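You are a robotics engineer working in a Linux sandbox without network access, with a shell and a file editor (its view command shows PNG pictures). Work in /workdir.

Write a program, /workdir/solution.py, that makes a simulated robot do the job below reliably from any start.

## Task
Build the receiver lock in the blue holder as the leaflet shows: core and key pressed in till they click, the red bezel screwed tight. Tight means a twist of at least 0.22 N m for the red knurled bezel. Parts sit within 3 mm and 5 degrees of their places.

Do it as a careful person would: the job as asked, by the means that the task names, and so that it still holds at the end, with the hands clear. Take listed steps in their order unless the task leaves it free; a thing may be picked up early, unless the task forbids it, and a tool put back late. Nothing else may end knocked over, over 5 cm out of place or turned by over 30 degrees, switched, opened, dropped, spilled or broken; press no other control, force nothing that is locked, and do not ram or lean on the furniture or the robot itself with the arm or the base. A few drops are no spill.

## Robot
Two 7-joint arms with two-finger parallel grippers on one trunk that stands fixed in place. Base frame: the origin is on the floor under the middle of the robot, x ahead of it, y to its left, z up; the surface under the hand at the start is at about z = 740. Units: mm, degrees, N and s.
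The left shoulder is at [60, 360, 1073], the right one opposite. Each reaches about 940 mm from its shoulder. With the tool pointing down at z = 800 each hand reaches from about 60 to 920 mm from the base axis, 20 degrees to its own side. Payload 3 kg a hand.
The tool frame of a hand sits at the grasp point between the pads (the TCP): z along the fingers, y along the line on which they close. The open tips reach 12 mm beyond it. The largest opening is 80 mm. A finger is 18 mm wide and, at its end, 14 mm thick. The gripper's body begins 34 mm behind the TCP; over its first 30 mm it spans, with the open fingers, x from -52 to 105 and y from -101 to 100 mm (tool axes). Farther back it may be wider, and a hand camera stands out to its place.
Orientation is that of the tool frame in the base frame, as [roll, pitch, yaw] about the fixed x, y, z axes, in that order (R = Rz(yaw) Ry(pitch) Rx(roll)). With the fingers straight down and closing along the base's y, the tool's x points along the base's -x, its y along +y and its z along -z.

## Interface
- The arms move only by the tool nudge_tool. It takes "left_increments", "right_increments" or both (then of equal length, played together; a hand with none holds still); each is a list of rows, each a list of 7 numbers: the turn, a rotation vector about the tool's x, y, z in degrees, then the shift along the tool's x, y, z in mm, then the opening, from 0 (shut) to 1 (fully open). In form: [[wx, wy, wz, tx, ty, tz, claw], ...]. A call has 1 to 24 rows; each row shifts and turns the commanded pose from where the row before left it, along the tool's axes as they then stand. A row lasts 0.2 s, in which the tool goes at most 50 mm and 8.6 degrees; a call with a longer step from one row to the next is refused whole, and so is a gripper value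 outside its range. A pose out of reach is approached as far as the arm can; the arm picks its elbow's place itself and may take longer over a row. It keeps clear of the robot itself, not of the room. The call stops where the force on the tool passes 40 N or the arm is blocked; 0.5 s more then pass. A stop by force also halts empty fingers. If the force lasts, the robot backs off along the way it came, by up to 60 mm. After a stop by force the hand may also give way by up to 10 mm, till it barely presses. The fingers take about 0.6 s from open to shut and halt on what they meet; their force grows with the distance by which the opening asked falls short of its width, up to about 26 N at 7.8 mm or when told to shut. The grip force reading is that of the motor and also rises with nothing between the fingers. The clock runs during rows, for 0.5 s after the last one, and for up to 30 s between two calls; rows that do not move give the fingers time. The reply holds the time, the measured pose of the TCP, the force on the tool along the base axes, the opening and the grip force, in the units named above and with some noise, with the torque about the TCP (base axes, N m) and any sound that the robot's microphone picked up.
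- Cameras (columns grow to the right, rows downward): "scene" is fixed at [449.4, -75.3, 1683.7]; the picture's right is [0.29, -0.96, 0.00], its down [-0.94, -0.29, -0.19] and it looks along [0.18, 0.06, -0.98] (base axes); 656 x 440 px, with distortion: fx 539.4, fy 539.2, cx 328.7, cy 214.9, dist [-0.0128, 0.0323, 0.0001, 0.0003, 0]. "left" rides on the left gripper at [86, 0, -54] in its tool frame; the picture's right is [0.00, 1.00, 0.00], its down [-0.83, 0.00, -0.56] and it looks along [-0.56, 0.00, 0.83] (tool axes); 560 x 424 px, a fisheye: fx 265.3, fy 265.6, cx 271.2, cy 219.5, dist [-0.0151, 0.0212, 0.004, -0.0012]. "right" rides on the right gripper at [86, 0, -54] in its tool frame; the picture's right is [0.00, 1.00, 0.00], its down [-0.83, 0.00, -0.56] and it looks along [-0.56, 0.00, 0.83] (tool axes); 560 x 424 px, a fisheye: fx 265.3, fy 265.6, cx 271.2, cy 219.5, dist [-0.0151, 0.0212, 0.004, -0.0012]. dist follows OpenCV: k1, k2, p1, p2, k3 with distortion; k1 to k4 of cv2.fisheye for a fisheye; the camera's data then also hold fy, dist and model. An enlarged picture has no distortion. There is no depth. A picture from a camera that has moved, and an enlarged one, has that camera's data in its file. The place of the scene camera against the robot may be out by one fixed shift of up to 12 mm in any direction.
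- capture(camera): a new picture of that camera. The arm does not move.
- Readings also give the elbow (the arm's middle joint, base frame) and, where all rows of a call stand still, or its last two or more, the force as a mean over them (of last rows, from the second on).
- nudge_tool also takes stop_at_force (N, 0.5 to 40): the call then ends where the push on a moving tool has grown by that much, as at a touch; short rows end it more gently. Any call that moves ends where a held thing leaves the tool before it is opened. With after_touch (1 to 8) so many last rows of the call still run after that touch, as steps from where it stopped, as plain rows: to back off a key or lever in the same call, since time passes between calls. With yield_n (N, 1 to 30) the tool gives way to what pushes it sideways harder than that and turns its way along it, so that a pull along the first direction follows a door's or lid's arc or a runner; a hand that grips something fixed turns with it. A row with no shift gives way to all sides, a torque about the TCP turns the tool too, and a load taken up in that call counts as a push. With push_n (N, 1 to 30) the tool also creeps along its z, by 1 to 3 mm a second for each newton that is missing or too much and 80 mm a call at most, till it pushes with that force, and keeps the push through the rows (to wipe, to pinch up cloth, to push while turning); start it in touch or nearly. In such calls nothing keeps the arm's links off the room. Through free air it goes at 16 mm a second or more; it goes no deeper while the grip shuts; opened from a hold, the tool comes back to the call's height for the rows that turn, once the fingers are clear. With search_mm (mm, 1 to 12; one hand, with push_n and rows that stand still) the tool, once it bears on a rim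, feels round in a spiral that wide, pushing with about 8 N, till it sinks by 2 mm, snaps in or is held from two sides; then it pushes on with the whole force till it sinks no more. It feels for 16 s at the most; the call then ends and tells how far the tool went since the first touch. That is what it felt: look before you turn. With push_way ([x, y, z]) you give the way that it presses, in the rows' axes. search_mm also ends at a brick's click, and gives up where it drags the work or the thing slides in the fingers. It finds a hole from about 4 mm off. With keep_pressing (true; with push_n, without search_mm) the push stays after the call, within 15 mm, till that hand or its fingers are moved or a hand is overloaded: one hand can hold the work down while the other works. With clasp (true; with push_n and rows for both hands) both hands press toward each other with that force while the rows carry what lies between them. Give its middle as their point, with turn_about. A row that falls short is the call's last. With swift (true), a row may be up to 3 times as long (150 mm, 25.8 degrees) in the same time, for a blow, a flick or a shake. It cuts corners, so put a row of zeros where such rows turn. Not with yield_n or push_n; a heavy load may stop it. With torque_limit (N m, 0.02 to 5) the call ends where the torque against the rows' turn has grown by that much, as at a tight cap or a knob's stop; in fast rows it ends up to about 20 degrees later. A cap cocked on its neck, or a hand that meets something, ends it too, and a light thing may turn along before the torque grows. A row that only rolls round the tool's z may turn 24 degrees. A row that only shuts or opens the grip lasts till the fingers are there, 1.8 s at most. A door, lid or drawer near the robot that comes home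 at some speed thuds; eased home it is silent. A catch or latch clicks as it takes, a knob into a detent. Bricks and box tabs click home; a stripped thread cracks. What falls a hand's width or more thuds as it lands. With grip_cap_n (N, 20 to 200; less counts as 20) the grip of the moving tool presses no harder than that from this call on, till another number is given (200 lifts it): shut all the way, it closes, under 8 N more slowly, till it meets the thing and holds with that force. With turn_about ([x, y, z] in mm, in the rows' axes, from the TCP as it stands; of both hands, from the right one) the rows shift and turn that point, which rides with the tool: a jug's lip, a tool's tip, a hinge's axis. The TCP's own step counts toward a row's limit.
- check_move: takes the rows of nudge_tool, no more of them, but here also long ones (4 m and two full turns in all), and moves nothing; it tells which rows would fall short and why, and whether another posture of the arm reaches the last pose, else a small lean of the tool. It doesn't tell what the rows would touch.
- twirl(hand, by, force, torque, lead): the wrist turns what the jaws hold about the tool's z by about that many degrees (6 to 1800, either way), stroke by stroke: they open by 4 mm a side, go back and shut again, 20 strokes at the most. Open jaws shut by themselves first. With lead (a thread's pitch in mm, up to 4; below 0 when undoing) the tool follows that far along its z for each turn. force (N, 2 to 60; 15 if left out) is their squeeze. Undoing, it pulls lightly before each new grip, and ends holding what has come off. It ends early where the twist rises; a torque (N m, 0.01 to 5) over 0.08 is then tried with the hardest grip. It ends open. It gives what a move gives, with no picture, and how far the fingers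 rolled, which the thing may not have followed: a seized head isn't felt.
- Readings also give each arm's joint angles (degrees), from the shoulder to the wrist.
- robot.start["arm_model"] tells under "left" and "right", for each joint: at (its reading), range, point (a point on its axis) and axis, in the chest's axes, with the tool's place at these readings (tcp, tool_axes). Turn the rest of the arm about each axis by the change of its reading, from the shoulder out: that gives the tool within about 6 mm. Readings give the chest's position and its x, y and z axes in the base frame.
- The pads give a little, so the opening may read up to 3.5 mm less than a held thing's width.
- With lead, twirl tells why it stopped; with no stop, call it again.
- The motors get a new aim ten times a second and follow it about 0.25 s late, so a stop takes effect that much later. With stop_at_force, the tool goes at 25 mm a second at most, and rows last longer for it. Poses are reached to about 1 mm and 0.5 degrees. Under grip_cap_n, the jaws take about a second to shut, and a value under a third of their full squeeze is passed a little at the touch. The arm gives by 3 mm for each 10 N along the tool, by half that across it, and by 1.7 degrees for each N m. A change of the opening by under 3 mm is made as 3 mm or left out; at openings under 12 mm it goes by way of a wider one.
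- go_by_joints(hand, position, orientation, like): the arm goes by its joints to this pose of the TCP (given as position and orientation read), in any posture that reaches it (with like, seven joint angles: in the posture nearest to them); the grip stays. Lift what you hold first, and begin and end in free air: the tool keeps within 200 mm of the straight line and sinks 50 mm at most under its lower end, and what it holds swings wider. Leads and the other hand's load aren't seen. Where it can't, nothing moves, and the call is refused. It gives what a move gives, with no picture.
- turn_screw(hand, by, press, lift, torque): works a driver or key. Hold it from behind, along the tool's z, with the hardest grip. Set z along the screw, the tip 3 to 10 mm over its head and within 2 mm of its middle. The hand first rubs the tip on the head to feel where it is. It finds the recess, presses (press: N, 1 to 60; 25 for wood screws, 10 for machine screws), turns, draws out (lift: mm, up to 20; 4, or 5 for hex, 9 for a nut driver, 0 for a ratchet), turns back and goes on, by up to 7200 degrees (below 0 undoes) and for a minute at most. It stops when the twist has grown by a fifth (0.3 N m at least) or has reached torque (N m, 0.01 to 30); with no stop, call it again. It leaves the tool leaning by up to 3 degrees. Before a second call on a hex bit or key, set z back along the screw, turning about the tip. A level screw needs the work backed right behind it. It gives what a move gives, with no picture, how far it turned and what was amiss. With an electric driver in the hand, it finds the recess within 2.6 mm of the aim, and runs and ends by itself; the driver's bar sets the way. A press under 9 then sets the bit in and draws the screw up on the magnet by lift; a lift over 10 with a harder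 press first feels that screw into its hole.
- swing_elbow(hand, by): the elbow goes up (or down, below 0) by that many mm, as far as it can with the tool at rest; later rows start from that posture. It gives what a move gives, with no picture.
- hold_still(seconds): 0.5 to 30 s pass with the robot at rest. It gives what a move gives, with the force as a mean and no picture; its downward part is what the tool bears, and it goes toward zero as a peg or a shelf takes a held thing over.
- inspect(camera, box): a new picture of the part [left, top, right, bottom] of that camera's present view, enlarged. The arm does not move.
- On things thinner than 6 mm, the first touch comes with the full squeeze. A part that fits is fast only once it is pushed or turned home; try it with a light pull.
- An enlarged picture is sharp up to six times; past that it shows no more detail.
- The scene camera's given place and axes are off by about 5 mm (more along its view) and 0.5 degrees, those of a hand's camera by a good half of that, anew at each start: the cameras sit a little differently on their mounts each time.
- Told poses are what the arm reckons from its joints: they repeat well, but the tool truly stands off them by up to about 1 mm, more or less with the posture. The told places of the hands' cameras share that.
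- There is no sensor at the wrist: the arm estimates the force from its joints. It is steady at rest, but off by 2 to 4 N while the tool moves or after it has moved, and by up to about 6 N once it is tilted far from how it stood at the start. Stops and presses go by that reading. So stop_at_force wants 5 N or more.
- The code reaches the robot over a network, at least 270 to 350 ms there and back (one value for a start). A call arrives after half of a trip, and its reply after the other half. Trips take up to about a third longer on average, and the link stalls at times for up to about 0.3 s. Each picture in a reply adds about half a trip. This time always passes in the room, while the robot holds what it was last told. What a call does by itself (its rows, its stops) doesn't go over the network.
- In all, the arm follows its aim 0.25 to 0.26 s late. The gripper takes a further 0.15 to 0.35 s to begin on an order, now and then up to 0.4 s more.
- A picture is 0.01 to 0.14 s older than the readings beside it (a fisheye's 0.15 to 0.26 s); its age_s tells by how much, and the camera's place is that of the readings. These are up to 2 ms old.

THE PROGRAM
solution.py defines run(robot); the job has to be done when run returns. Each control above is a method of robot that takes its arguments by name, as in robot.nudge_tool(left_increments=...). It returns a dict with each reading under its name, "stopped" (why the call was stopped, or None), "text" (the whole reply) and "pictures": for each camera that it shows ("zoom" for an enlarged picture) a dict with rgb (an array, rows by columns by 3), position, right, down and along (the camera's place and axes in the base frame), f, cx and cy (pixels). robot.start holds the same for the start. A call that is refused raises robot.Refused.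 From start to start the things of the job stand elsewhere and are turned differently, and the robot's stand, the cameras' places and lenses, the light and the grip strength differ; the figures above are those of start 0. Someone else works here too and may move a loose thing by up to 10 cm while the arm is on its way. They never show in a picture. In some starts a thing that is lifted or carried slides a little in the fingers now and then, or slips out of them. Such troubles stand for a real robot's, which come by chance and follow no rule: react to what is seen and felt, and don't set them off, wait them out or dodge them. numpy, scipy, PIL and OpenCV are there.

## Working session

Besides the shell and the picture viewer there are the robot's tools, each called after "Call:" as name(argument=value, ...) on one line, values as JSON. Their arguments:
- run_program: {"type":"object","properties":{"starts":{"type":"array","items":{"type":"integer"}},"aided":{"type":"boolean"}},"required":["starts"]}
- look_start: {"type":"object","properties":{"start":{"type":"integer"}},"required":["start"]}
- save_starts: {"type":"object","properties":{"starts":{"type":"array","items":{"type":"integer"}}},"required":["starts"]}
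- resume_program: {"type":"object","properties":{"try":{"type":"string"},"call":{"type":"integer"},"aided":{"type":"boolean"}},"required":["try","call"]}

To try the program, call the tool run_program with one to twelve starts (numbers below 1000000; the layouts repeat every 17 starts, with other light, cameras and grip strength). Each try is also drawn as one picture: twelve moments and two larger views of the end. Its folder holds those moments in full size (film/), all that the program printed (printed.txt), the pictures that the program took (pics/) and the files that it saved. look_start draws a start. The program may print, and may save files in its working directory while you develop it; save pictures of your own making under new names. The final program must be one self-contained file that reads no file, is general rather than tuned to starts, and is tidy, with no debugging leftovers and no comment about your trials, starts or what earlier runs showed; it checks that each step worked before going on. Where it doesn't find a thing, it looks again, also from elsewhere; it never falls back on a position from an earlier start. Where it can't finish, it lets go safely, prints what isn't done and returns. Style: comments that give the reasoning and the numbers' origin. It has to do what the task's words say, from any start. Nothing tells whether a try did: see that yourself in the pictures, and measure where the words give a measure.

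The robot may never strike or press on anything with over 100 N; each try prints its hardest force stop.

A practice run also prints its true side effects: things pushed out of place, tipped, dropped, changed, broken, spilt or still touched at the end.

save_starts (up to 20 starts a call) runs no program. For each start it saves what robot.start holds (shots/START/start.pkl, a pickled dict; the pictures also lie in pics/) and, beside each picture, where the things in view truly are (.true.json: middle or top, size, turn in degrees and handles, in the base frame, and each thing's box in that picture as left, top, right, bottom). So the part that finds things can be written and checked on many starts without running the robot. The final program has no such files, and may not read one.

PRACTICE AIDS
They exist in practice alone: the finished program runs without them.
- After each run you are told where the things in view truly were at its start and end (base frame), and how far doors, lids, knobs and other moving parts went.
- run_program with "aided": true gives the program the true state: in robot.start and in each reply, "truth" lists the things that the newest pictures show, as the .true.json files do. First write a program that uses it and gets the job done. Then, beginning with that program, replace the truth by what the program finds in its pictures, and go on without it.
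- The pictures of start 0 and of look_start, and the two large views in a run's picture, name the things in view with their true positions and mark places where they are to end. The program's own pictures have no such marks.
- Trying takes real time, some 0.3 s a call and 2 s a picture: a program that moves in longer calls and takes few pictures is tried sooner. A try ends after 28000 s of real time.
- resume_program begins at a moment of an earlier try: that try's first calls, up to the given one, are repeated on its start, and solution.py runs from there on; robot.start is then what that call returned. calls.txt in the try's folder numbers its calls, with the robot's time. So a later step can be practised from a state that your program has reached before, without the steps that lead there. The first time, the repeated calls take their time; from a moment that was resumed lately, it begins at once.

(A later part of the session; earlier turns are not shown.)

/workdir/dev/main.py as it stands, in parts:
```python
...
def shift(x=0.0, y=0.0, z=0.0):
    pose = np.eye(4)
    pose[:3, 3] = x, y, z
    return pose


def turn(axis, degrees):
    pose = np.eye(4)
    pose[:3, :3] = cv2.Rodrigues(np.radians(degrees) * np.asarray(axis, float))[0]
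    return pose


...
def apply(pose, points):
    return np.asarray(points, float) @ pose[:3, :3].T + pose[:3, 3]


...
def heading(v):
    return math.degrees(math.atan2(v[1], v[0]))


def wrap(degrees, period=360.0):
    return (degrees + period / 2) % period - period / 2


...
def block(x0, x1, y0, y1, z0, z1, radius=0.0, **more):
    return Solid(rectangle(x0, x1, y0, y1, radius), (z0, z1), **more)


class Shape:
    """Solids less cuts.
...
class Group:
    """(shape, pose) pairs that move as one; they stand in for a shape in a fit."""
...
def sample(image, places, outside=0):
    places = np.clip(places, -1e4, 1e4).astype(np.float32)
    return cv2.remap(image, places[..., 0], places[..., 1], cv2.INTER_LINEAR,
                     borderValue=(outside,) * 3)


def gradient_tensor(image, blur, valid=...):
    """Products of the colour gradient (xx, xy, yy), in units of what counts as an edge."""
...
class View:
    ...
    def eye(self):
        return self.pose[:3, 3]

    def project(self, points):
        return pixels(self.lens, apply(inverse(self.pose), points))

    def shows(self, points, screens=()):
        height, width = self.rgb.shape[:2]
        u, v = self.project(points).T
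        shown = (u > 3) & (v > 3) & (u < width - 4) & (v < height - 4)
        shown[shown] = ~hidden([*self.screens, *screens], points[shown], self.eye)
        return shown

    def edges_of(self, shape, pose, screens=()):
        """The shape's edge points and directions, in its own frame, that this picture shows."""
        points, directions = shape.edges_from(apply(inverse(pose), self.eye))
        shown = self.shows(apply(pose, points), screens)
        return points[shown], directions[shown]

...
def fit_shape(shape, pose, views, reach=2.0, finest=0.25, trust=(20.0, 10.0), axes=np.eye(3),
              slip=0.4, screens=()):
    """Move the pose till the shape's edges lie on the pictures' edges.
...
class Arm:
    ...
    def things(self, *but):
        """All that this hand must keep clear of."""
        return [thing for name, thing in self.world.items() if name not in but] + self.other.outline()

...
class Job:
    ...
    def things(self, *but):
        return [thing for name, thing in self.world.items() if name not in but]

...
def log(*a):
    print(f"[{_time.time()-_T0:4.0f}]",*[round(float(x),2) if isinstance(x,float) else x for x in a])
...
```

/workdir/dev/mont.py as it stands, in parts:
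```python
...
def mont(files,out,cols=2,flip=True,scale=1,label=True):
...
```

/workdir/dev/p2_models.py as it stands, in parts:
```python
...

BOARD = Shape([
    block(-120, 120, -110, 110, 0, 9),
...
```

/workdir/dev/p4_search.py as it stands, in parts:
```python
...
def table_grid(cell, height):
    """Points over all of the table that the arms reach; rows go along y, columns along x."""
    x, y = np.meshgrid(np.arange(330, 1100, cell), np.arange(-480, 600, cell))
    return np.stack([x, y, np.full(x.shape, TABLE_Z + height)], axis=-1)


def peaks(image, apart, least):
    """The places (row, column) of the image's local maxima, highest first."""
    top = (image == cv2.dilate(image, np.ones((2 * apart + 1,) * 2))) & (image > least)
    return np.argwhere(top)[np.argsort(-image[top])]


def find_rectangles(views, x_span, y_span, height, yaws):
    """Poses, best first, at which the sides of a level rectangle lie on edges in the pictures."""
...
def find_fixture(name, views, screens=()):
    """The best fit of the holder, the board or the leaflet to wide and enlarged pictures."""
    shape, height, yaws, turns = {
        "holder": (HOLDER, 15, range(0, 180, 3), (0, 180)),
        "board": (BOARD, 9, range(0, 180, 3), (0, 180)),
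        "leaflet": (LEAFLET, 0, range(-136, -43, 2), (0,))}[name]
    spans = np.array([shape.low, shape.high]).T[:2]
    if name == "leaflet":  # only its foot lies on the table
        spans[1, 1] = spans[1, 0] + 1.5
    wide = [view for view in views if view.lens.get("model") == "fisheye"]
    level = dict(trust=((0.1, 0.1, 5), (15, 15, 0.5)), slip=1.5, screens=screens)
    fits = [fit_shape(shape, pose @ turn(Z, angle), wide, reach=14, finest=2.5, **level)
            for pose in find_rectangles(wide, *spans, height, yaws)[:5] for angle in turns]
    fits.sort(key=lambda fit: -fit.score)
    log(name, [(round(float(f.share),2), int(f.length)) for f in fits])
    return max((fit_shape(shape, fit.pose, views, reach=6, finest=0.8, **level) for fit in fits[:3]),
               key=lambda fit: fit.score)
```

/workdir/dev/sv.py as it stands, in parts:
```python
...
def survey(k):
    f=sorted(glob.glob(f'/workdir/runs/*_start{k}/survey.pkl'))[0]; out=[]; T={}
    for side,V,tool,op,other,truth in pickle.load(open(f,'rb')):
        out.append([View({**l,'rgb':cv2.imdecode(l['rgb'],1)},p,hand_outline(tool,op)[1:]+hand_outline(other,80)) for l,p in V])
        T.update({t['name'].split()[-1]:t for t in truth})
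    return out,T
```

```bash
cd /workdir; for f in p9_dev exp x1 x2 x3 x4 sv t12 rec models_dev mont build; do echo "#### $f"; cat dev/$f.py; done
```

```text
#### p9_dev
import time as _time
_T0=_time.time(); _N=[0]
def log(*a):
    print(f"[{_time.time()-_T0:4.0f}]",*[round(float(x),2) if isinstance(x,float) else x for x in a])
def shot(view,items,tag):
    im=(255*(view.rgb[...,::-1]/255.)**0.7).astype(np.uint8)
    for sh,pose in items:
        P,T=view.edges_of(sh,pose,[i for i in items if i[0] is not sh])
        for u in view.project(apply(pose,P)): cv2.circle(im,(int(u[0]*16),int(u[1]*16)),10,(0,255,0),-1,cv2.LINE_AA,4)
    _N[0]+=1; cv2.imwrite(f"s{_N[0]:03d}_{tag}.jpg",im); print(f"    s{_N[0]:03d}_{tag}")
#### exp
from main import *
from rec import Rec,quiet
import pickle,traceback
P={p.name:p for p in PARTS}
class Exp(Job):
    def seed(s,truth):
        T={t['name'].split()[-1]:t for t in truth}; w=s.world
        for n,sh in (('holder',HOLDER),('board',BOARD)): w[n]=(sh,shift(*T[n]['centre'][:2],740)@turn(Z,T[n]['yaw']))
        B=T['board']['centre']; l=T.get('leaflet',dict(centre=[B[0]+244,B[1]-200],yaw=-90))
        w['leaflet']=(LEAFLET,shift(*l['centre'][:2],740)@turn(Z,l['yaw']))
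        for p in PARTS:
            t=T[p.name]; w[p.name]=(p.shape,shift(*t['centre'])@turn(Z,t['yaw'])@turn(X,t['tilt'])@shift(*-p.shape.middle))
    def save(s,n):
        pickle.dump(({k:v[1] for k,v in s.world.items()},s.built,[(a.mount,a.claw,a.held and a.held[1]) for a in s.arms]),open(n+'.pkl','wb')); log('SAVED',n,'calls',s.arms[0].robot.n)
    def restore(s,f,name=None):
        w,s.built,A=pickle.load(open(f,'rb')); S={'holder':HOLDER,'board':BOARD,'leaflet':LEAFLET,'table':TABLE[0],**{p.name:p.shape for p in PARTS}}
        s.world.update({k:(S[k],v) for k,v in w.items()})
        for a,(m,c,h) in zip(s.arms,A): a.mount,a.claw,a.held=m,c,(None if h is None else (S[name],h))
    def get(s,part):
        for k in range(8):
            arm=next((a for a in s.arms if a.held),None)
            try:
                if not arm:
                    if part.name not in s.examined: s.examine(part)
                    s.pick_up(part); continue
                g=Grip(inverse(arm.held[1]),arm.opening); cost,roll=s.seatings(arm,part,[g]); lean=angle_between(-g.pose[:3,2],Z)
                log('seating',cost[0],lean)
                if cost[0]<np.inf and min(abs(lean-l) for l in part.hold[2])<9: return arm,roll[0]
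                if not s.hand_over(arm,part): s.set_down(arm,part); s.examined.add(part.name)
            except Moved as e:
                log('MOVED',e); s.examined.discard(part.name)
                t=[t for t in s.arms[0].call('capture',camera='scene')['truth'] if t['name'].endswith(part.name)][0]
                sh,po=s.world[part.name]; s.world[part.name]=(sh,shift(*(t['centre']-apply(po,sh.middle)))@po)
    def review(s,arm,part):
        s.world[part.name]=(part.shape,s.seat(part) if part.name!='pin' else s.world['shell'][1]@part.seat)
        m=middle_of(s.world[part.name]); v=arm.photograph(m,part.shape.radius+20)
        if s.built: s.see_lock([v],[s.world[part.name]])
        base=s.world[part.name][1] if part.name in('shell','pin') else s.seat(part)
        F=[fit_shape(part.shape,shift(z=z)@base,[v],reach=1.5,trust=((1,1,8),(.6,.6,3)),screens=s.things('table',part.name)) for z in (0,2,4,7,10,14,20,26)]
        f=max(F,key=lambda f:f.score); log('review',[(round(f.share,2),int(f.length)) for f in F],(inverse(base)@f.pose)[:3,3],turn_of(inverse(base)@f.pose))
        shot(v,[(part.shape,f.pose)],'review'); return f
    def after(s,arm,part,tool):
        n=part.name
        if n in('shell','pin'):
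            r=arm.feel(shift(z=-2)@tool,6,stride=.5); log('down',arm.pose[:3,3]-tool[:3,3],arm.force,r['stopped'])
        if n in('core','key'):
            r=arm.feel(shift(z=-8)@tool,30,stride=.6); log('press',arm.pose[:3,3]-tool[:3,3],arm.force,r['text'])
        if n=='bezel':
            r=arm.feel(shift(z=0)@tool,6,stride=.6); log('on thread',arm.pose[:3,3]-tool[:3,3],arm.force,r['stopped']); s.save('thread')
            for k in range(3):
                r=arm.call('twirl',hand=arm.side,by=900,force=20,torque=.3,lead=2); log('twirl',arm.pose[:3,3]-tool[:3,3],arm.force,r['text'])
                if r['stopped']: break
        pose=arm.pose@arm.held[1]
        arm.let_go()
        if n=='pin':
            H=s.world['holder'][1]; arm.set_opening(0); s.world['pin']=(PIN,pose)
            end=apply(inverse(H),apply(pose,130*Z))[0]
            T=[H@shift(end+8.6+4,0,34)@turn(Z,y)@DOWN for y in (0,180)]; j,st=arm.strain(T); t=T[np.argmin(st+np.abs(j-arm.joints).max(1)/200)]
            arm.travel(shift(z=30)@t); arm.move(t); d=-H[:3,0]
            r=arm.feel(shift(*d*33)@t,8); log('push1',(arm.pose[:3,3]-t[:3,3])@d,arm.force,r['stopped'])
            r=arm.feel(shift(*d*41)@t,7,stride=.5); log('push2',(arm.pose[:3,3]-t[:3,3])@d,arm.force,r['stopped'])
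            arm.move(shift(*-d*4)@arm.pose); arm.withdraw(60); arm.set_opening(60)
        f=s.review(arm,part)
        if n=='shell': s.world[n]=(SHELL,f.pose); s.built[n]=np.eye(4)
        else:
            rel=inverse(s.world['shell'][1])@f.pose
            s.built[n]=part.seat@turn(Z,heading(rel[:3,0]) if part.shape.period else 0); s.put_lock(s.world['shell'][1])
        s.save(n)
def go(robot,names,state=None):
    quiet(); robot=Rec(robot); j=Exp(robot)
    try:
        if state: j.restore(state)
        else:
            j.seed(robot.start['truth'])
            for a in j.arms: f=a.calibrate(); log('cal',f.share,(inverse(MOUNT)@a.mount)[:3,3])
        for n in names:
            log('=====',n); arm,roll=j.get(P[n]); j.place(arm,P[n],roll)
        for a in j.arms: a.park()
    except Exception: print(traceback.format_exc())
#### x1
from exp import *
import pickle
def resumed(robot,k,state,name=None):
    quiet()
    S=pickle.load(open(f'/workdir/shots/{k}/start.pkl','rb'))
    print(list(robot.start.keys()), list(robot.start['pictures'].keys()))
    r=Rec(robot); r.start={**S,**{a:b for a,b in robot.start.items() if a!='pictures'}}
    j=Exp(r); j.arms[0].call('hold_still',seconds=.5); j.restore(state,name); return j
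def tr(a,n): return [ (t['centre'],t.get('tilt')) for t in a.call('capture',camera=a.side)['truth'] if t['name'].endswith(n)]
def run1(robot):
    j=resumed(robot,0,'/workdir/runs/011_start0/core.pkl')
    a=j.arms[1]; a.other.park()
    def pic(tag):
        v=a.photograph(apply(a.pose,[0,0,8]),32); shot(v,[],tag); log(tag,a.pose[:3,3],a.opening,a.readings['left_grip_force'],tr(a,'boot'))
    def at(dy=0,z=770):
        c=tr(a,'boot')[0][0]; return shift(c[0],c[1],z)@turn(Z,70)@DOWN@shift(y=dy)
    a.set_opening(48); a.travel(shift(602,270,850)@turn(Z,70)@DOWN)
    for w in (32,28,22):
        g=at(); a.set_opening(48); a.move(shift(z=40)@g,within=.6); a.move(g,stride=10); a.set_opening(w); pic(f'closed{w}')
        a.move(shift(z=10)@g,stride=4); pic('up10'); a.move(shift(z=35)@g,stride=15); pic('up35')
        c=tr(a,'boot')[0][0]; a.move(shift(z=763-c[2])@a.pose,stride=8); a.set_opening(48); a.move(shift(z=60)@g)
    g=at(dy=15.2,z=777); a.set_opening(12); a.move(shift(z=30)@g,within=.6); a.feel(g,8); pic('wall'); a.set_opening(0); pic('wallclosed')
    a.move(shift(z=35)@g,stride=15); pic('wallup'); a.move(shift(z=1)@g,stride=8); a.set_opening(12); a.move(shift(z=60)@g); pic('end')
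#### x2
from x1 import *
def run2(robot):
    j=resumed(robot,0,'/workdir/runs/011_start0/core.pkl')
    a=j.arms[1]; a.other.park()
    def pic(tag,n='boot',r=32):
        v=a.photograph(apply(a.pose,[0,0,12]),r); shot(v,[],tag); log(tag,a.pose[:3,3],a.opening,a.readings[a.side+'_grip_force'],a.force,tr(a,n)); return v
    a.set_opening(48); a.travel(shift(602,270,850)@turn(Z,70)@DOWN)
    g=shift(603,270,772)@turn(Z,70)@DOWN; a.move(shift(z=40)@g,within=.6); a.move(g,stride=10); a.set_opening(32); g=a.pose
    a.move(shift(z=35)@g,stride=10); pic('up')
    c=j.world['shell'][1]; del j.world['boot']
    T=[c@shift(z=70+23+10)@turn(Z,y)@DOWN for y in range(0,360,20)]; jo,st=a.strain(T); t=T[np.argmin(st+np.abs(jo-a.joints).max(1)/200)]
    a.travel(shift(z=30)@t); a.move(t,within=.6); v=pic('over',r=45); 
    c=j.world['shell'][1]; t[:2,3]=c[:2,3]; a.move(t,within=.4); t[2,3]=c[2,3]+52+23
    r=a.feel(t,8); log(r['stopped']); pic('down')
    a.set_opening(44); pic('open'); a.move(shift(z=25)@t); pic('clear'); a.set_opening(30); t[2,3]=c[2,3]+50+12.2
    for z in (20,16,12,8,4,2,1,0,-1):
        r=a.feel(shift(z=z)@t,25); log(z,r['stopped'],a.pose[2,3]-t[2,3],a.force,tr(a,'boot'),'heard' in r['text'])
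        if r['stopped']: break
    pic('pushed'); a.move(shift(z=40)@t); a.set_opening(60); pic('after')
    j.world['boot']=(BOOT,c@P['boot'].seat); j.built['boot']=P['boot'].seat; j.save('boot')
    arm,roll=j.get(P['bezel']); j.place(arm,P['bezel'],roll)
    arm,roll=j.get(P['key']); j.place(arm,P['key'],roll)
    for a in j.arms: a.park()
#### x3
from x1 import *
def run3(robot):
    j=resumed(robot,0,'/workdir/runs/011_start0/core.pkl')
    a=j.arms[1]; a.other.park()
    def st(tag): log(tag,a.pose[:3,3]-t[:3,3],a.opening,a.force,[(t['centre'],t['tilt']) for t in a.readings['truth'] if t['name'].endswith('boot')])
    a.set_opening(48); a.travel(shift(602,270,850)@turn(Z,70)@DOWN)
    g=shift(603,270,772)@turn(Z,70)@DOWN; a.move(shift(z=40)@g,within=.6); a.move(g,stride=10); a.set_opening(31); g=a.pose
    a.move(shift(z=35)@g,stride=10)
    c=j.world['shell'][1]; del j.world['boot']
    T=[c@shift(z=70+23+10)@turn(Z,y)@DOWN for y in range(0,360,20)]; jo,s_=a.strain(T); t=T[np.argmin(s_+np.abs(jo-a.joints).max(1)/200)]
    a.travel(shift(z=30)@t); t[:3,3]=c[:3,3]+[0,0,23]
    for dx,dy,w in ((0,0,34.2),(1.2,0,34.2),(0,1.2,34.2),(-1.2,-.7,34.2)):
        log('---',dx,dy,w); u=t@shift(dx,dy)
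        a.move(shift(z=76)@u)
        for z in (71,66,60,55,51): a.feel(shift(z=z)@u,12); st(z)
        a.set_opening(w); st('eased'); r=a.feel(shift(z=36)@u,10); st('down'); log(r['stopped']); a.set_opening(44); st('open')
        z=[t['centre'][2] for t in a.readings['truth'] if t['name'].endswith('boot')][0]
        g=t.copy(); g[2,3]=z+10; a.move(g); a.set_opening(34); a.feel(shift(z=54)@t,15); st('lifted'); a.set_opening(31)
    a.move(shift(z=100)@t); a.travel(shift(602,270,850)@turn(Z,70)@DOWN); a.move(shift(603,270,776)@turn(Z,70)@DOWN); a.set_opening(50); a.withdraw(80); a.park()
    for a,p in ((j.arms[0],(600,-250,850)),(j.arms[0],(760,-50,880)),(j.arms[1],(780,200,850)),(j.arms[1],(560,100,850))):
        a.other.park()
        for yaw in (0,80):
            t=shift(*p)@turn(Z,yaw)@DOWN
            for steps in ((12,8,4,2,0),(16,10,5,0),):
                a.travel(shift(z=40)@t); E=[]
                for z in (*steps,-4,-12): a.nudge(a.rows_along([shift(z=z)@t],4)+a.still()); E.append(a.pose[:3,3]-t[:3,3]-z*Z)
                log(a.side,p,yaw,steps,np.array(E).T.round(1).tolist())
#### x4
from exp import *
def run4(robot):
    quiet(); robot=Rec(robot); j=Exp(robot); out=[]
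    j.world['leaflet']=(LEAFLET,shift(900,0,740)@turn(Z,-90))
    for a in j.arms: f=a.calibrate(); log('cal',f.share,(inverse(MOUNT)@a.mount)[:3,3])
    for a,p in ((j.arms[0],(690,-170,749)),(j.arms[1],(700,230,749))):
        a.other.park(); p=np.array(p,float); a.face(p,420,span=25); log(a.side,a.pose[:3,3],a.pose[:3,2],(a.pose@a.mount)[:3,3],a.joints)
        r=a.call('capture',camera=a.side); pic=r['pictures'][a.side]
        V=[View(pic,a.pose@a.mount)]+[a.photograph(p+[dx,dy,0],135) for dx in (-105,105) for dy in (-105,105)]
        out.append((a.side,[({**v.lens,'rgb':cv2.imencode('.png',v.rgb)[1]},v.pose) for v in V],a.pose,a.opening,a.other.pose,r['truth']))
    pickle.dump(out,open('survey.pkl','wb'))
#### sv
import sys; sys.path.insert(0,'/workdir/dev')
from main import *
import pickle,glob
np.set_printoptions(precision=2,suppress=True,linewidth=160)
def survey(k):
    f=sorted(glob.glob(f'/workdir/runs/*_start{k}/survey.pkl'))[0]; out=[]; T={}
    for side,V,tool,op,other,truth in pickle.load(open(f,'rb')):
        out.append([View({**l,'rgb':cv2.imdecode(l['rgb'],1)},p,hand_outline(tool,op)[1:]+hand_outline(other,80)) for l,p in V])
        T.update({t['name'].split()[-1]:t for t in truth})
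    return out,T
#### t12
from sv import *
import time
for k in range(17):
    V,T=survey(k); W=V[0]+V[1]; out=[]
    for n in ('holder','board','leaflet'):
        t=time.time(); f=find_fixture(n,W); p=f.pose
        out.append((n,round(float(f.share),2),int(f.length),(p[:2,3]-T[n]['centre'][:2]).round().tolist(),round(wrap(heading(p[:3,0])-T[n]['yaw'])),round(time.time()-t,1)))
    print(k,out)
#### rec
import pickle,os,copy,time
class Rec:
    """records every call and reply (without pixels) for offline work"""
    def __init__(s,robot):
        s._r=robot; s.n=0; s.start=robot.start; s.Refused=robot.Refused; s._f=open('log.pkl','wb'); s._put('start',{},robot.start); s.t0=time.time()
    def _put(s,n,k,o):
        import cv2
        if isinstance(o,dict):
            o=dict(o); o['pictures']={c:{**p,'rgb':cv2.imencode('.jpg',p['rgb'],[1,97,cv2.IMWRITE_JPEG_SAMPLING_FACTOR,cv2.IMWRITE_JPEG_SAMPLING_FACTOR_444])[1]} for c,p in o.get('pictures',{}).items()}
        pickle.dump((n,k,o),s._f); s._f.flush()
    def __getattr__(s,n):
        f=getattr(s._r,n)
        def g(**k):
            s.n+=1
            try: o=f(**k)
            except s.Refused as e: s._put(n,k,str(e)); raise
            s._put(n,k,o); return o
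        return g
def load(d):
    import cv2
    out=[];f=open(os.path.join(d,'log.pkl'),'rb')
    while True:
        try: n,k,o=pickle.load(f)
        except EOFError: return out
        if isinstance(o,dict):
            for p in o['pictures'].values(): p['rgb']=cv2.imdecode(p['rgb'],1)
        out.append((n,k,o))
def quiet():
    import sys,numpy as np
    np.set_printoptions(precision=2,suppress=True,linewidth=160)
    sys.stdout=open('out.txt','w',buffering=1)
#### models_dev
import sys; sys.path.insert(0,'/workdir/dev')
from main import *
ACROSS=frame(Y,Z,X)
def holder(p):
    c=p['c']
    def vee(x): return Solid([(-p['vw'],p['h']),(p['vw'],p['h']),(p['vw'],p['vt']),(p['vi'],p['vt']),(0,p['vb']),(-p['vi'],p['vt']),(-p['vw'],p['vt'])],(x-p['vd'],x+p['vd']),ACROSS)
    a,b,A,B,g=p['a'],p['b'],p['A'],p['B'],p['g']
    return Shape([block(-p['L'],p['L'],-p['W'],p['W'],0,p['h'],1.5,blunt=True),block(c-A,c+A,-B,B,p['h'],p['fl']),
      Solid([(c+A,g),(c+A,B),(c-A,B),(c-A,-B),(c+A,-B),(c+A,-g),(c+a,-g),(c+a,-b),(c-a,-b),(c-a,b),(c+a,b),(c+a,g)],(p['fl'],p['top'])),
      vee(p['v1']),vee(p['v2']),block(p['v2']+p['vd'],p['r1'],-p['rw'],p['rw'],p['h'],p['rt'])],1.5)
HP=dict(L=102.5,W=45,h=14,c=-57.5,a=19,b=16,A=24,B=21,g=10.5,fl=20,top=30,v1=2.5,v2=47.5,vd=3,vw=15,vi=12.5,vt=32,vb=19.5,r1=100.5,rw=7,rt=18)
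def overlay(view,items,s=1,slip=0,gamma=0.7):
    im=(255*(view.rgb[...,::-1]/255.)**gamma).astype(np.uint8)
    im=cv2.resize(im,None,fx=s,fy=s,interpolation=cv2.INTER_CUBIC)
    for sh,pose in items:
        P,T=view.edges_of(sh,pose,[i for i in items if i[0] is not sh])
        for u in view.project(apply(pose,P)+slip):
            u=(u+.5)*s-.5; cv2.circle(im,(int(u[0]*16),int(u[1]*16)),12,(0,255,0),-1,cv2.LINE_AA,4)
    return im
def fit_dims(build,par,free,obs,rounds=4,width=(0.8,0.5,0.3,0.25,0.25,0.25),trust=(20,10),slip=0.4):
    """obs: list of [pose,views]; alternates pose fits with a joint step over the dimensions"""
    par=dict(par)
    for it in range(rounds):
        sh=build(par); w=width[min(it,len(width)-1)]
        sh2={k:build({**par,k:par[k]+0.05}) for k in free}
        H=np.eye(len(free))/1.0**2; g=np.zeros(len(free)); shares=[]
        for o in obs:
            f=fit_shape(sh,o[0],o[1],reach=max(w,1.0),finest=w,trust=trust,slip=slip); o[0]=f.pose; shares.append(f.share)
            n=len(o[1]); Js=[];rs=[];ws=[]
            for i,v in enumerate(o[1]):
                P,T=v.edges_of(sh,f.pose); W=apply(f.pose,P)
                ways,gap,mer,ln=v.match(W+f.slips[i],T@f.pose[:3,:3].T,w)
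                J=np.zeros((len(P),len(free)+6+3*n)); wl=ways@f.pose[:3,:3]
                from scipy.spatial import cKDTree
                eye=apply(inverse(f.pose),v.eye)
                def alle(s):
                    out=[s_.edges(sh.spacing)[:,:6] for s_ in s.solids]
                    r,z,dr,dz,nr,nz=s.flanks.T
                    cosine=(r-nz*(eye[2]-z)/nr)/max(math.hypot(eye[0],eye[1]),1e-6)
                    for side in (-1,1):
                        a=math.atan2(eye[1],eye[0])+side*np.arccos(np.clip(cosine,-1,1)); c,s_=np.cos(a),np.sin(a)
                        out.append(np.stack([r*c,r*s_,z,dr*c,dr*s_,dz],1))
                    return np.vstack(out)
                for j,k in enumerate(free):
                    s=sh2[k]
                    if not hasattr(s,'cache'): s.cache=np.vstack([s_.edges(sh.spacing)[:,:6] for s_ in s.solids])
                    out=[s.cache]
                    r,z,dr,dz,nr,nz=s.flanks.T
                    cosine=(r-nz*(eye[2]-z)/nr)/max(math.hypot(eye[0],eye[1]),1e-6)
                    for side in (-1,1):
                        a=math.atan2(eye[1],eye[0])+side*np.arccos(np.clip(cosine,-1,1)); c,s_=np.cos(a),np.sin(a)
                        out.append(np.stack([r*c,r*s_,z,dr*c,dr*s_,dz],1))
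                    E=np.vstack(out); _,ix=cKDTree(np.hstack([E[:,:3],3*E[:,3:]])).query(np.hstack([P,3*T]))
                    d=E[ix,:3]-P; tm=unit(E[ix,3:]+T); d-=tm*(d*tm).sum(1,keepdims=True)
                    J[:,j]=np.clip((d*wl).sum(1)/0.05,-1.5,1.5)
                m=len(free); J[:,m:m+3]=np.cross(W-apply(f.pose,sh.middle),ways); J[:,m+3:m+6]=ways; J[:,m+6+3*i:m+9+3*i]=ways
                Js.append(J);rs.append(gap);ws.append(mer*ln/(1+(gap/(0.7*w))**2)/w**2)
            J=np.vstack(Js);r=np.concatenate(rs);ww=np.concatenate(ws)
            A=J.T@(J*ww[:,None]);b=J.T@(ww*r);m=len(free)
            A[m:,m:]+=np.diag([10]*3+[1/np.max(trust[1])**2]*3+[1/slip**2]*(3*n)); b[m+6:]-=f.slips.ravel()/slip**2
            K=A[:m,m:]@np.linalg.inv(A[m:,m:]); H+=A[:m,:m]-K@A[m:,:m]; g+=b[:m]-K@b[m:]
        d=np.linalg.solve(H,g)
        for k,x in zip(free,d): par[k]=round(float(par[k]+np.clip(1.3*x,-1,1)),2)
        print(it,np.round(np.mean(shares),3),{k:par[k] for k in free})
    return par

SHAPES=dict(holder=HOLDER,board=BOARD,leaflet=LEAFLET,shell=SHELL,pin=PIN,plunger=PLUNGER,barrel=BARREL,core=CORE,boot=BOOT,bezel=BEZEL,key=KEY)
#### mont
import sys,cv2,numpy as np
def mont(files,out,cols=2,flip=True,scale=1,label=True):
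    ims=[]
    for f in files:
        im=cv2.imread(f) if isinstance(f,str) else f
        if flip: im=im[::-1,::-1].copy()
        if scale!=1: im=cv2.resize(im,None,fx=scale,fy=scale,interpolation=cv2.INTER_AREA if scale<1 else cv2.INTER_CUBIC)
        if label and isinstance(f,str): cv2.putText(im,f.split('/')[-1][:-4],(4,14),0,0.5,(0,255,255),1)
        ims.append(im)
    H=max(i.shape[0] for i in ims);W=max(i.shape[1] for i in ims)
    rows=(len(ims)+cols-1)//cols
    M=np.zeros((rows*H,cols*W,3),np.uint8)
    for k,i in enumerate(ims): M[k//cols*H:k//cols*H+i.shape[0],k%cols*W:k%cols*W+i.shape[1]]=i
    cv2.imwrite(out,M)
if __name__=='__main__':
    mont(sys.argv[4:],sys.argv[1],int(sys.argv[2]),scale=float(sys.argv[3]))
#### build
"""joins the pieces into dev/main.py"""
import glob
parts=[open(f).read().strip('\n') for f in sorted(glob.glob('/workdir/dev/p[0-9]*_*.py'))]
open('/workdir/dev/main.py','w').write('\n\n\n'.join(parts)+'\n')
```

```bash
cd /workdir; cat > tmp/a.py <<'E'
import sys; sys.path.insert(0,'/workdir/dev')
from sv import *
from mont import mont
k=int(sys.argv[1]); V,T=survey(k)
mont([v.rgb[...,::-1].copy() for v in V[0]+V[1]],'/workdir/tmp/m.png',4,scale=.8)
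print([v.rgb.shape for v in V[0]])
for n,t in T.items(): print(n,t)
E
python3 tmp/a.py 2
```

```text
[(424, 560, 3), (560, 560, 3), (560, 560, 3), (560, 560, 3), (560, 560, 3)]
holder {'name': 'blue lock holder', 'centre': [740.0, -118.0, 756.0], 'size': [205.0, 90.0, 32.0], 'yaw': 90.0, 'tilt': 0, 'foot_top_z': [740.0, 772.0]}
shell {'name': 'chrome lock shell', 'centre': [624.0, 258.0, 779.0], 'size': [36.0, 30.0, 60.0], 'yaw': 102.0, 'tilt': 0, 'foot_top_z': [749.0, 809.0]}
pin {'name': 'long steel pin', 'centre': [793.0, 262.0, 765.0], 'size': [24.0, 24.0, 130.0], 'yaw': 2.0, 'tilt': 90, 'foot_top_z': [753.0, 777.0]}
plunger {'name': 'dark plunger', 'centre': [854.0, 203.0, 750.0], 'size': [20.0, 20.0, 19.0], 'yaw': 88.0, 'tilt': 90, 'foot_top_z': [738.0, 761.0]}
barrel {'name': 'brass barrel', 'centre': [856.0, 287.0, 750.0], 'size': [19.0, 25.0, 26.0], 'yaw': 3.0, 'tilt': 90, 'foot_top_z': [740.0, 759.0]}
boot {'name': 'rubber boot', 'centre': [662.0, 384.0, 759.0], 'size': [35.0, 35.0, 26.0], 'yaw': 111.0, 'tilt': 24, 'foot_top_z': [738.0, 780.0]}
core {'name': 'black faced core', 'centre': [630.0, 128.0, 754.0], 'size': [19.0, 19.0, 32.0], 'yaw': -73.0, 'tilt': 50, 'foot_top_z': [737.0, 772.0]}
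bezel {'name': 'red knurled bezel', 'centre': [777.0, 380.0, 755.0], 'size': [35.0, 35.0, 15.0], 'yaw': 125.0, 'tilt': 29, 'foot_top_z': [737.0, 773.0]}
key {'name': 'orange key', 'centre': [651.0, 180.0, 775.0], 'size': [24.0, 6.0, 53.0], 'yaw': -90.0, 'tilt': 3, 'foot_top_z': [749.0, 802.0]}
leaflet {'name': 'receiver lock leaflet', 'centre': [968.0, 38.0, 873.0], 'size': [420.0, 193.0, 265.0], 'yaw': -89.0, 'tilt': 0, 'foot_top_z': [740.0, 1005.0]}
t-shirt {'name': 'green t-shirt', 'centre': [663.0, -547.0, 781.0], 'corners': [[540.0, -501.0, 745.0], [581.0, -621.0, 794.0], [782.0, -618.0, 755.0], [727.0, -418.0, 741.0]], 'top_z': 861.0, 'own_corners': [[794.0, -548.0, 743.0], [647.0, -571.0, 742.0], [759.0, -442.0, 741.0], [748.0, -614.0, 741.0]], 'lies_open': 0.13, 'neck': [532.0, -521.0, 748.0]}
board {'name': 'receiver parts board', 'centre': [715.0, 255.0, 752.0], 'size': [240.0, 220.0, 24.0], 'yaw': -90.0, 'tilt': 0, 'foot_top_z': [740.0, 764.0]}
```

View /workdir/tmp/m.png

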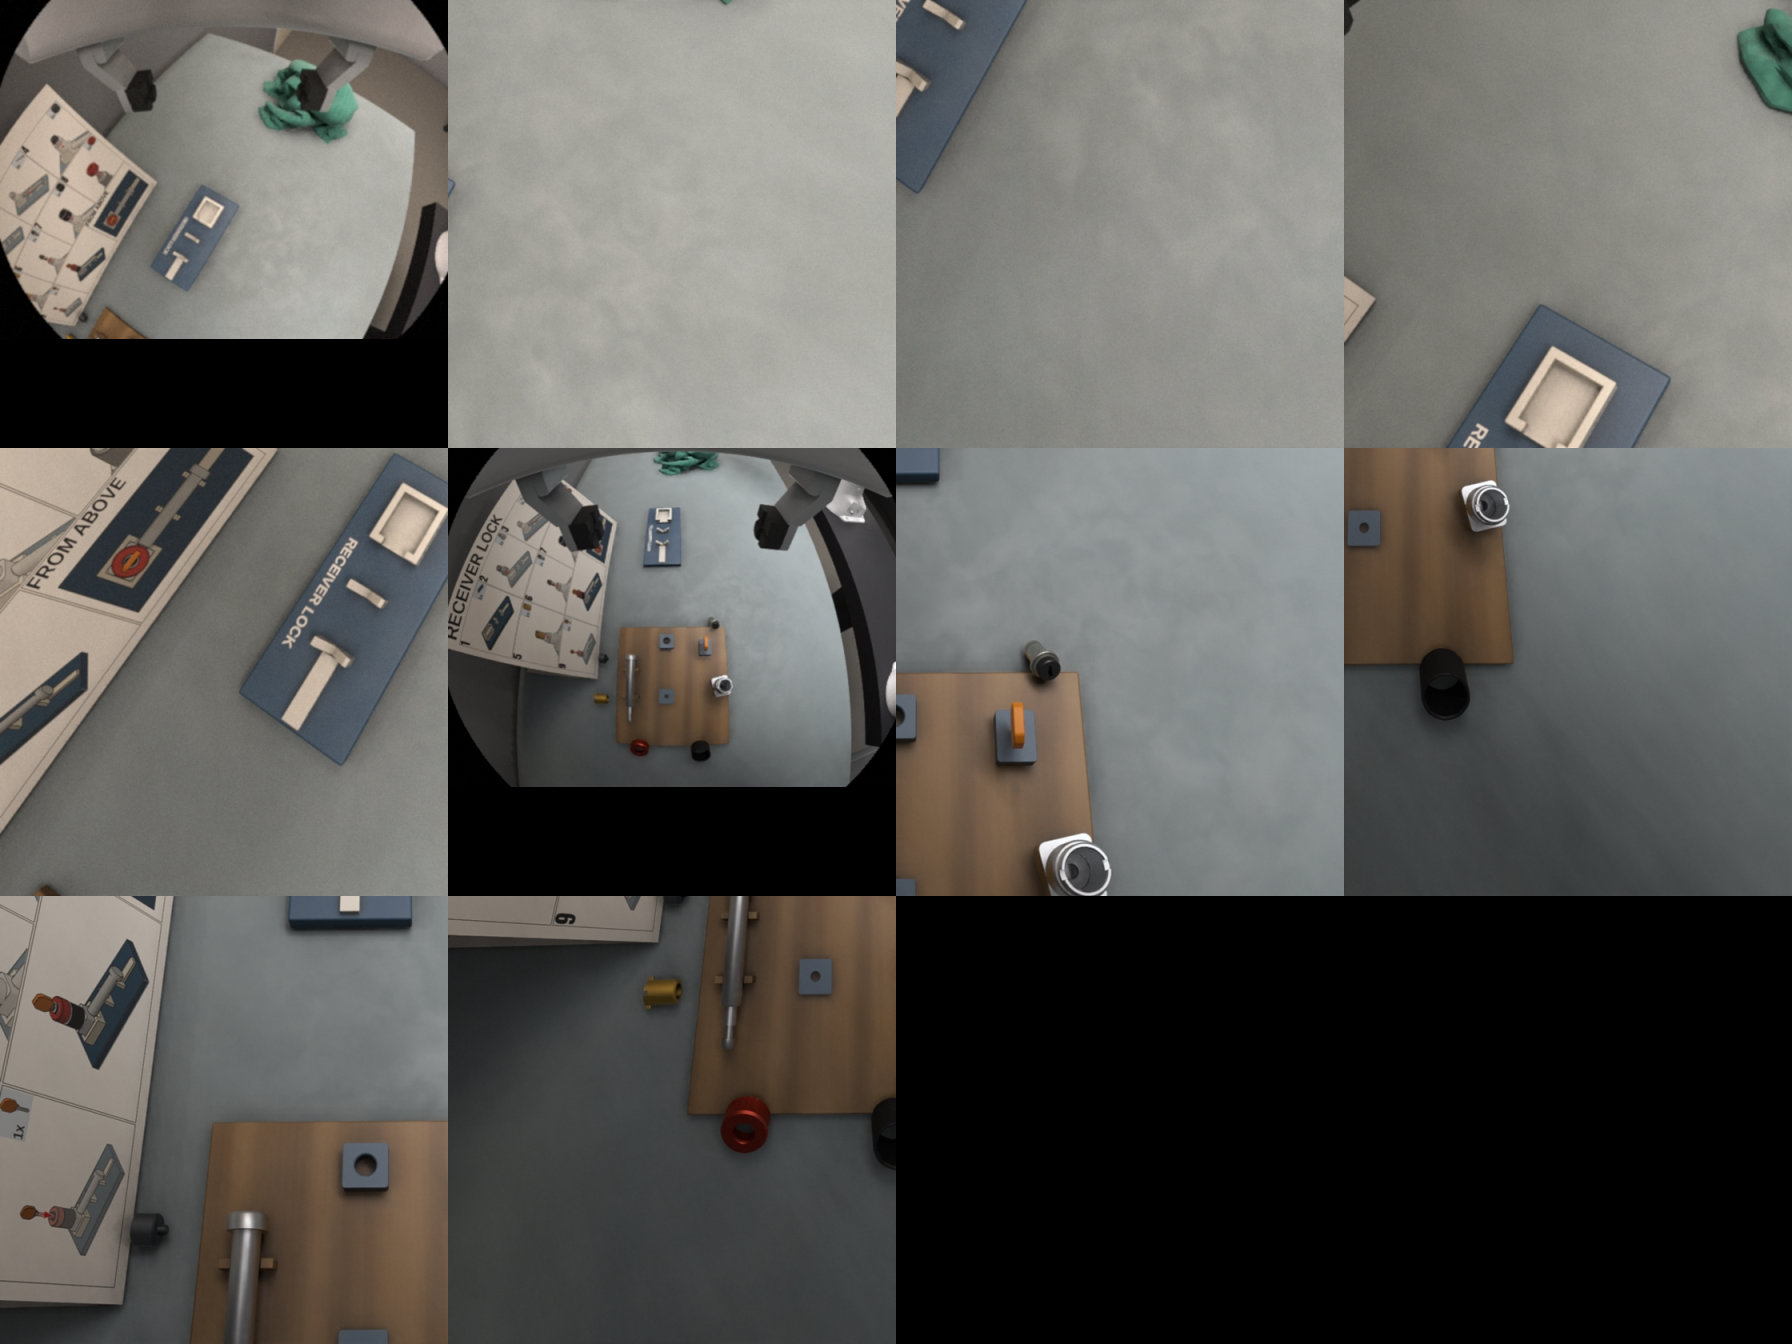

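```bash
cd /workdir; cat > tmp/a.py <<'E'
import sys; sys.path.insert(0,'/workdir/dev')
from sv import *
from mont import mont
ims=[]
for k in range(17):
    V,T=survey(k)
    x,y=np.meshgrid(np.arange(480,940,1.),np.arange(-140,460,1.)); g=np.stack([x,y,0*x+749],-1)
    im=np.zeros((*x.shape,3),np.uint8)
    for v in [V[1][0]]+V[1][1:]:
        s=v.shows(g.reshape(-1,3)).reshape(x.shape); im[s]=sample(v.rgb,v.project(g))[s]
    im=(255*(im[::-1,:,::-1]/255.)**.7).astype(np.uint8); cv2.putText(im,str(k),(4,24),0,.8,(0,255,255),2); ims.append(im)
mont(ims,'/workdir/tmp/m.png',6,scale=.72,flip=False)
E
python3 tmp/a.py
```

```text
(no output)
```

View /workdir/tmp/m.png

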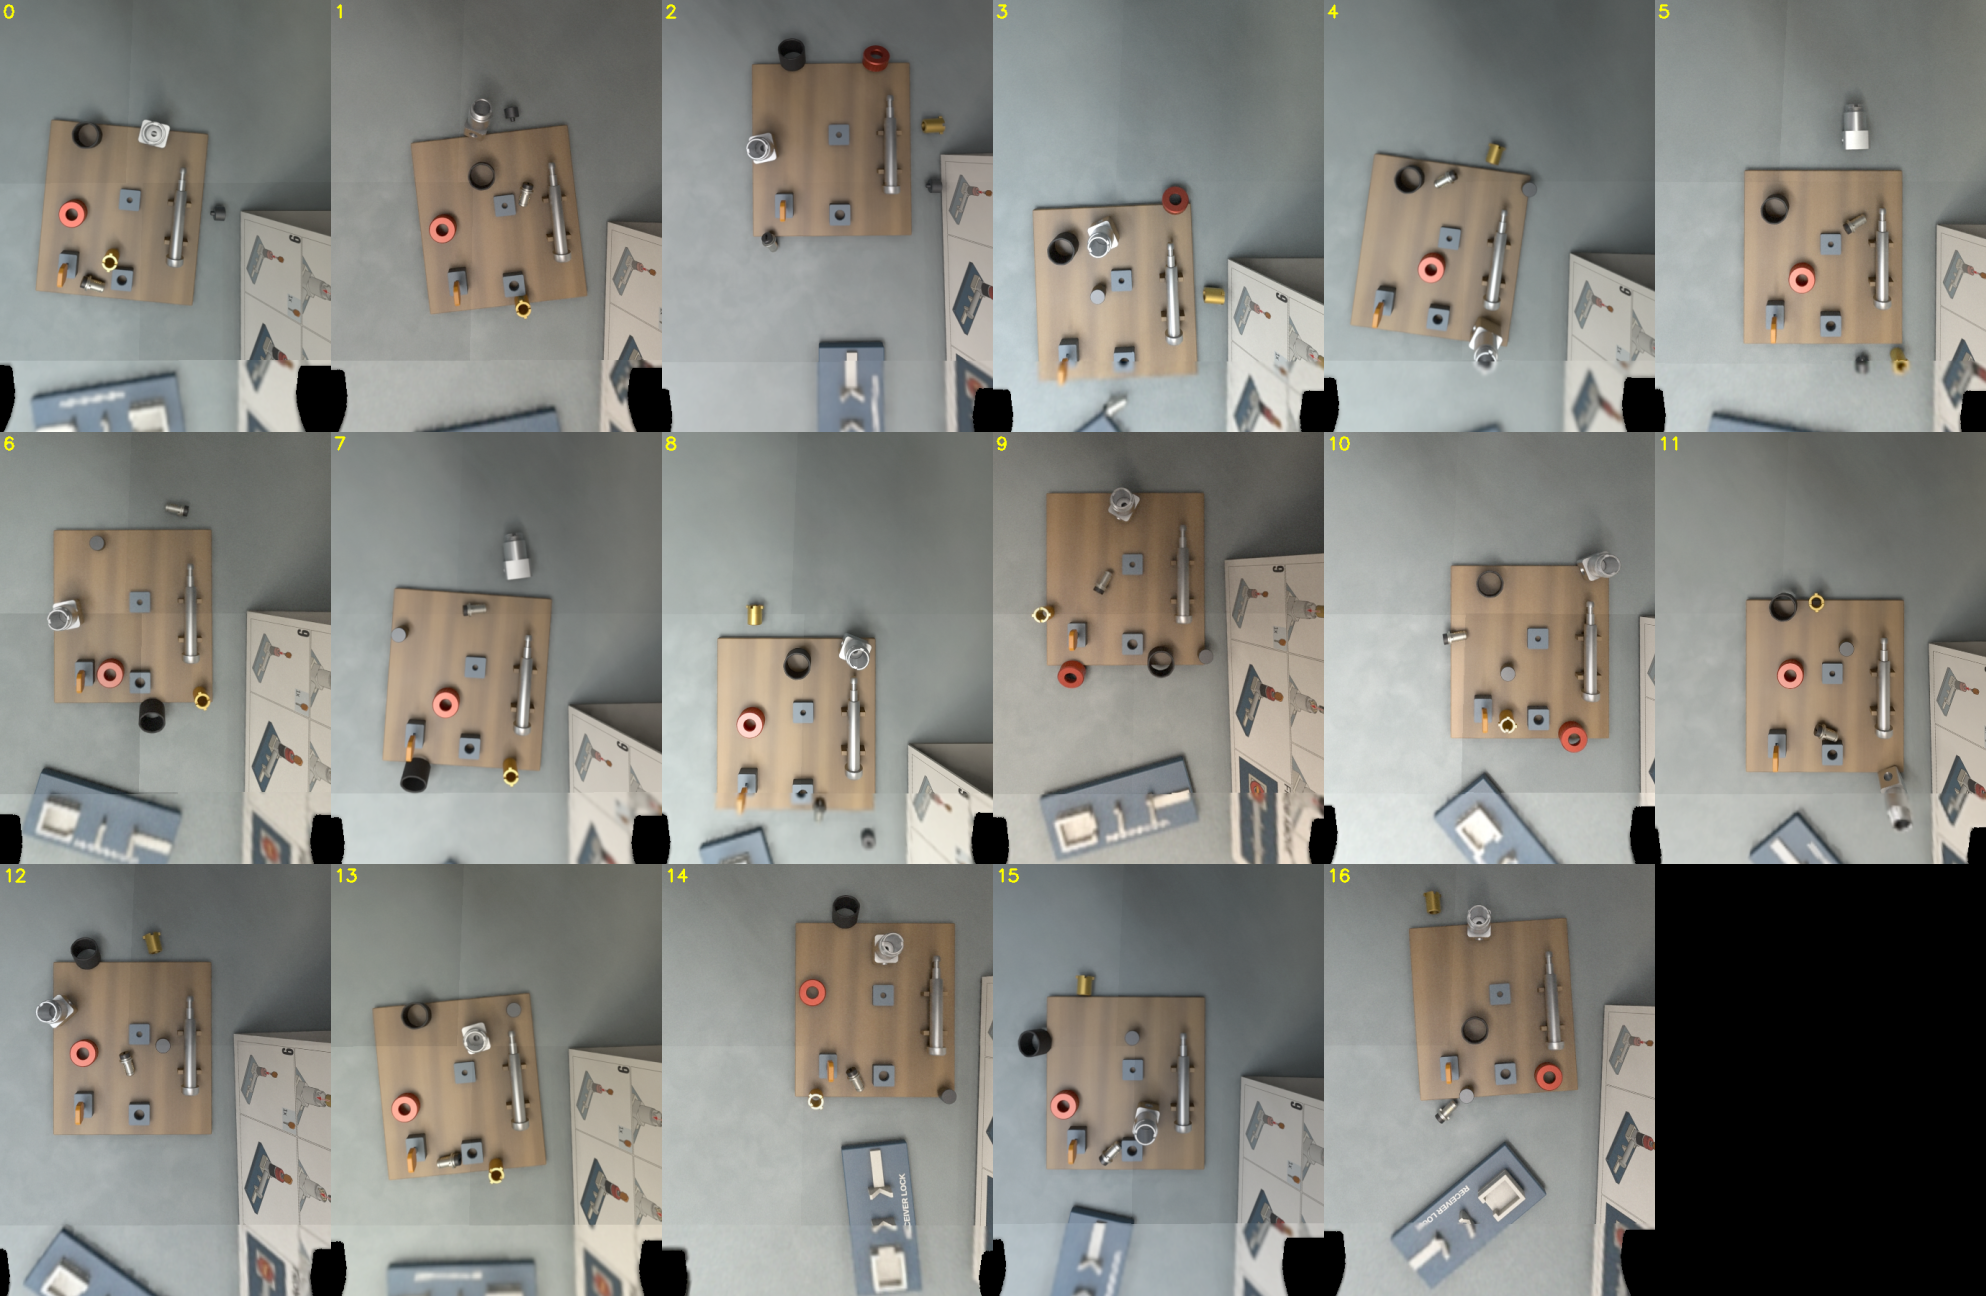

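```bash
cd /workdir; python3 - <<'E'
import re
s=open('dev/p4_search.py').read()
s=s.replace('''    fits = [fit_shape(shape, pose @ turn(Z, angle), wide, reach=14, finest=2.5, **level)
            for pose in find_rectangles(wide, *spans, height, yaws)[:5] for angle in turns]
    fits.sort(key=lambda fit: -fit.score)
    log(name, [(round(float(f.share),2), int(f.length)) for f in fits])
    return max((fit_shape(shape, fit.pose, views, reach=6, finest=0.8, **level) for fit in fits[:3]),
               key=lambda fit: fit.score)''','''    sharp = Group([(shape, np.eye(4)), (PLATE, np.eye(4))]) if name == "holder" else shape
    fits = [fit_shape(sharp, pose @ turn(Z, angle), wide, reach=14, finest=2.5, **level)
            for pose in find_rectangles(wide, *spans, height, yaws)[:5] for angle in turns]
    fits.sort(key=lambda fit: -fit.score)
    return max((fit_shape(shape, fit.pose @ shift(x), views, reach=6, finest=0.8, **level)
                for fit in fits[:3] for x in (-6, 0, 6)), key=lambda fit: fit.score)


def find_spots(views, things):
    """Places with edges that the known things don't account for, each with its best view."""
    grid = table_grid(2.0, 16)
    points, maps = grid.reshape(-1, 3), []
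    for view in views:
        tensor = gradient_tensor(view.rgb, 1.5)
        power = np.clip((tensor[..., 0] + tensor[..., 2]) / 3 - 0.3, 0, 1)
        for shape, pose in things.values():
            places = apply(pose, view.edges_of(shape, pose)[0])
            for (u, v), depth in zip(view.project(places), np.linalg.norm(places - view.eye, axis=1)):
                cv2.circle(power, (round(u), round(v)), round(4 * view.lens["f"] / depth), 0, -1)
        shown = view.shows(points, [things["leaflet"]]).reshape(grid.shape[:2])
        power = sample(cv2.GaussianBlur(power, (0, 0), 2), view.project(grid))
        maps.append(cv2.GaussianBlur(power * cv2.erode(shown.astype(np.uint8), np.ones((5, 5))), (0, 0), 3.5))
    best = np.max(maps, axis=0)
    return best, [(grid[row, column], best[row, column]) for row, column in peaks(best, 6, 0.03)]''')
open('dev/p4_search.py','w').write(s)
s=open('dev/p2_models.py').read()
s=s.replace('''BOARD = Shape([''','''PLATE = Shape([block(-102, 102, -44.5, 44.5, 0, 14.5)], spacing=3)  # its rounded edges, from afar

BOARD = Shape([''')
open('dev/p2_models.py','w').write(s)
E
python3 dev/build.py; cat > dev/t12.py <<'E'
from sv import *
import time
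out2={}
for k in range(17):
    V,T=survey(k); W=V[0]+V[1]; out=[]; out2[k]={}
    for n in ('holder','board','leaflet'):
        t=time.time(); f=find_fixture(n,W); p=f.pose; out2[k][n]=p
        out.append((n,round(float(f.share),2),(p[:2,3]-T[n]['centre'][:2]).round().tolist(),round(wrap(heading(p[:3,0])-T[n]['yaw'])),round(time.time()-t,1)))
    print(k,out)
pickle.dump(out2,open('/workdir/tmp/fix.pkl','wb'))
E
python3 dev/t12.py
```

```text
0 [('holder', 0.61, [1.0, -3.0], 0, 2.7), ('board', 0.53, [1.0, -0.0], 0, 2.1), ('leaflet', 0.37, [5.0, -1.0], 0, 1.1)]
1 [('holder', 0.57, [-1.0, 1.0], 0, 2.0), ('board', 0.53, [-0.0, 0.0], 1, 2.0), ('leaflet', 0.33, [1.0, 0.0], 0, 0.9)]
2 [('holder', 0.52, [0.0, 1.0], 0, 2.2), ('board', 0.51, [-0.0, -3.0], 1, 1.9), ('leaflet', 0.47, [-3.0, -0.0], 0, 1.0)]
3 [('holder', 0.58, [-2.0, -1.0], 0, 2.2), ('board', 0.52, [-2.0, -1.0], 0, 1.8), ('leaflet', 0.25, [3.0, -2.0], 0, 0.9)]
4 [('holder', 0.51, [-1.0, -0.0], 0, 2.2), ('board', 0.53, [-0.0, -1.0], 0, 1.8), ('leaflet', 0.26, [3.0, -1.0], 0, 0.9)]
5 [('holder', 0.13, [253.0, -36.0], -82, 2.1), ('board', 0.55, [-2.0, -2.0], 0, 1.9), ('leaflet', 0.31, [2.0, -2.0], 0, 0.9)]
6 [('holder', 0.55, [0.0, -2.0], 0, 2.2), ('board', 0.51, [-1.0, -2.0], 0, 1.9), ('leaflet', 0.53, [4.0, -1.0], 0, 1.0)]
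7 [('holder', 0.45, [-0.0, 1.0], 0, 2.2), ('board', 0.55, [-1.0, -0.0], 0, 2.0), ('leaflet', 0.28, [3.0, 1.0], 0, 1.0)]
8 [('holder', 0.45, [-1.0, -1.0], 0, 2.1), ('board', 0.49, [0.0, -2.0], 0, 1.8), ('leaflet', 0.33, [1.0, -2.0], 0, 0.9)]
9 [('holder', 0.54, [-1.0, 1.0], 0, 2.3), ('board', 0.44, [-1.0, 0.0], 0, 1.7), ('leaflet', 0.72, [5.0, 0.0], -1, 0.9)]
10 [('holder', 0.59, [-1.0, 0.0], 0, 2.0), ('board', 0.55, [0.0, -1.0], 0, 2.0), ('leaflet', 0.46, [1.0, 0.0], 1, 1.1)]
11 [('holder', 0.45, [-1.0, -3.0], 0, 2.3), ('board', 0.54, [1.0, -1.0], 0, 1.9), ('leaflet', 0.4, [7.0, 1.0], 0, 0.9)]
12 [('holder', 0.54, [-1.0, 5.0], 0, 2.2), ('board', 0.46, [-1.0, -1.0], 0, 1.9), ('leaflet', 0.58, [4.0, 1.0], 0, 1.0)]
13 [('holder', 0.55, [0.0, -0.0], 1, 2.3), ('board', 0.53, [-0.0, -0.0], 1, 1.9), ('leaflet', 0.59, [5.0, 0.0], 0, 0.9)]
14 [('holder', 0.51, [2.0, -0.0], 0, 2.0), ('board', 0.51, [3.0, 1.0], 0, 1.8), ('leaflet', 0.57, [-2.0, 1.0], 0, 1.0)]
15 [('holder', 0.51, [-1.0, 0.0], 0, 2.1), ('board', 0.55, [-1.0, -0.0], 0, 1.8), ('leaflet', 0.35, [2.0, -1.0], 0, 0.9)]
16 [('holder', 0.54, [-1.0, 2.0], -1, 2.2), ('board', 0.47, [0.0, -0.0], 0, 1.8), ('leaflet', 0.6, [1.0, -0.0], -1, 0.9)]
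```

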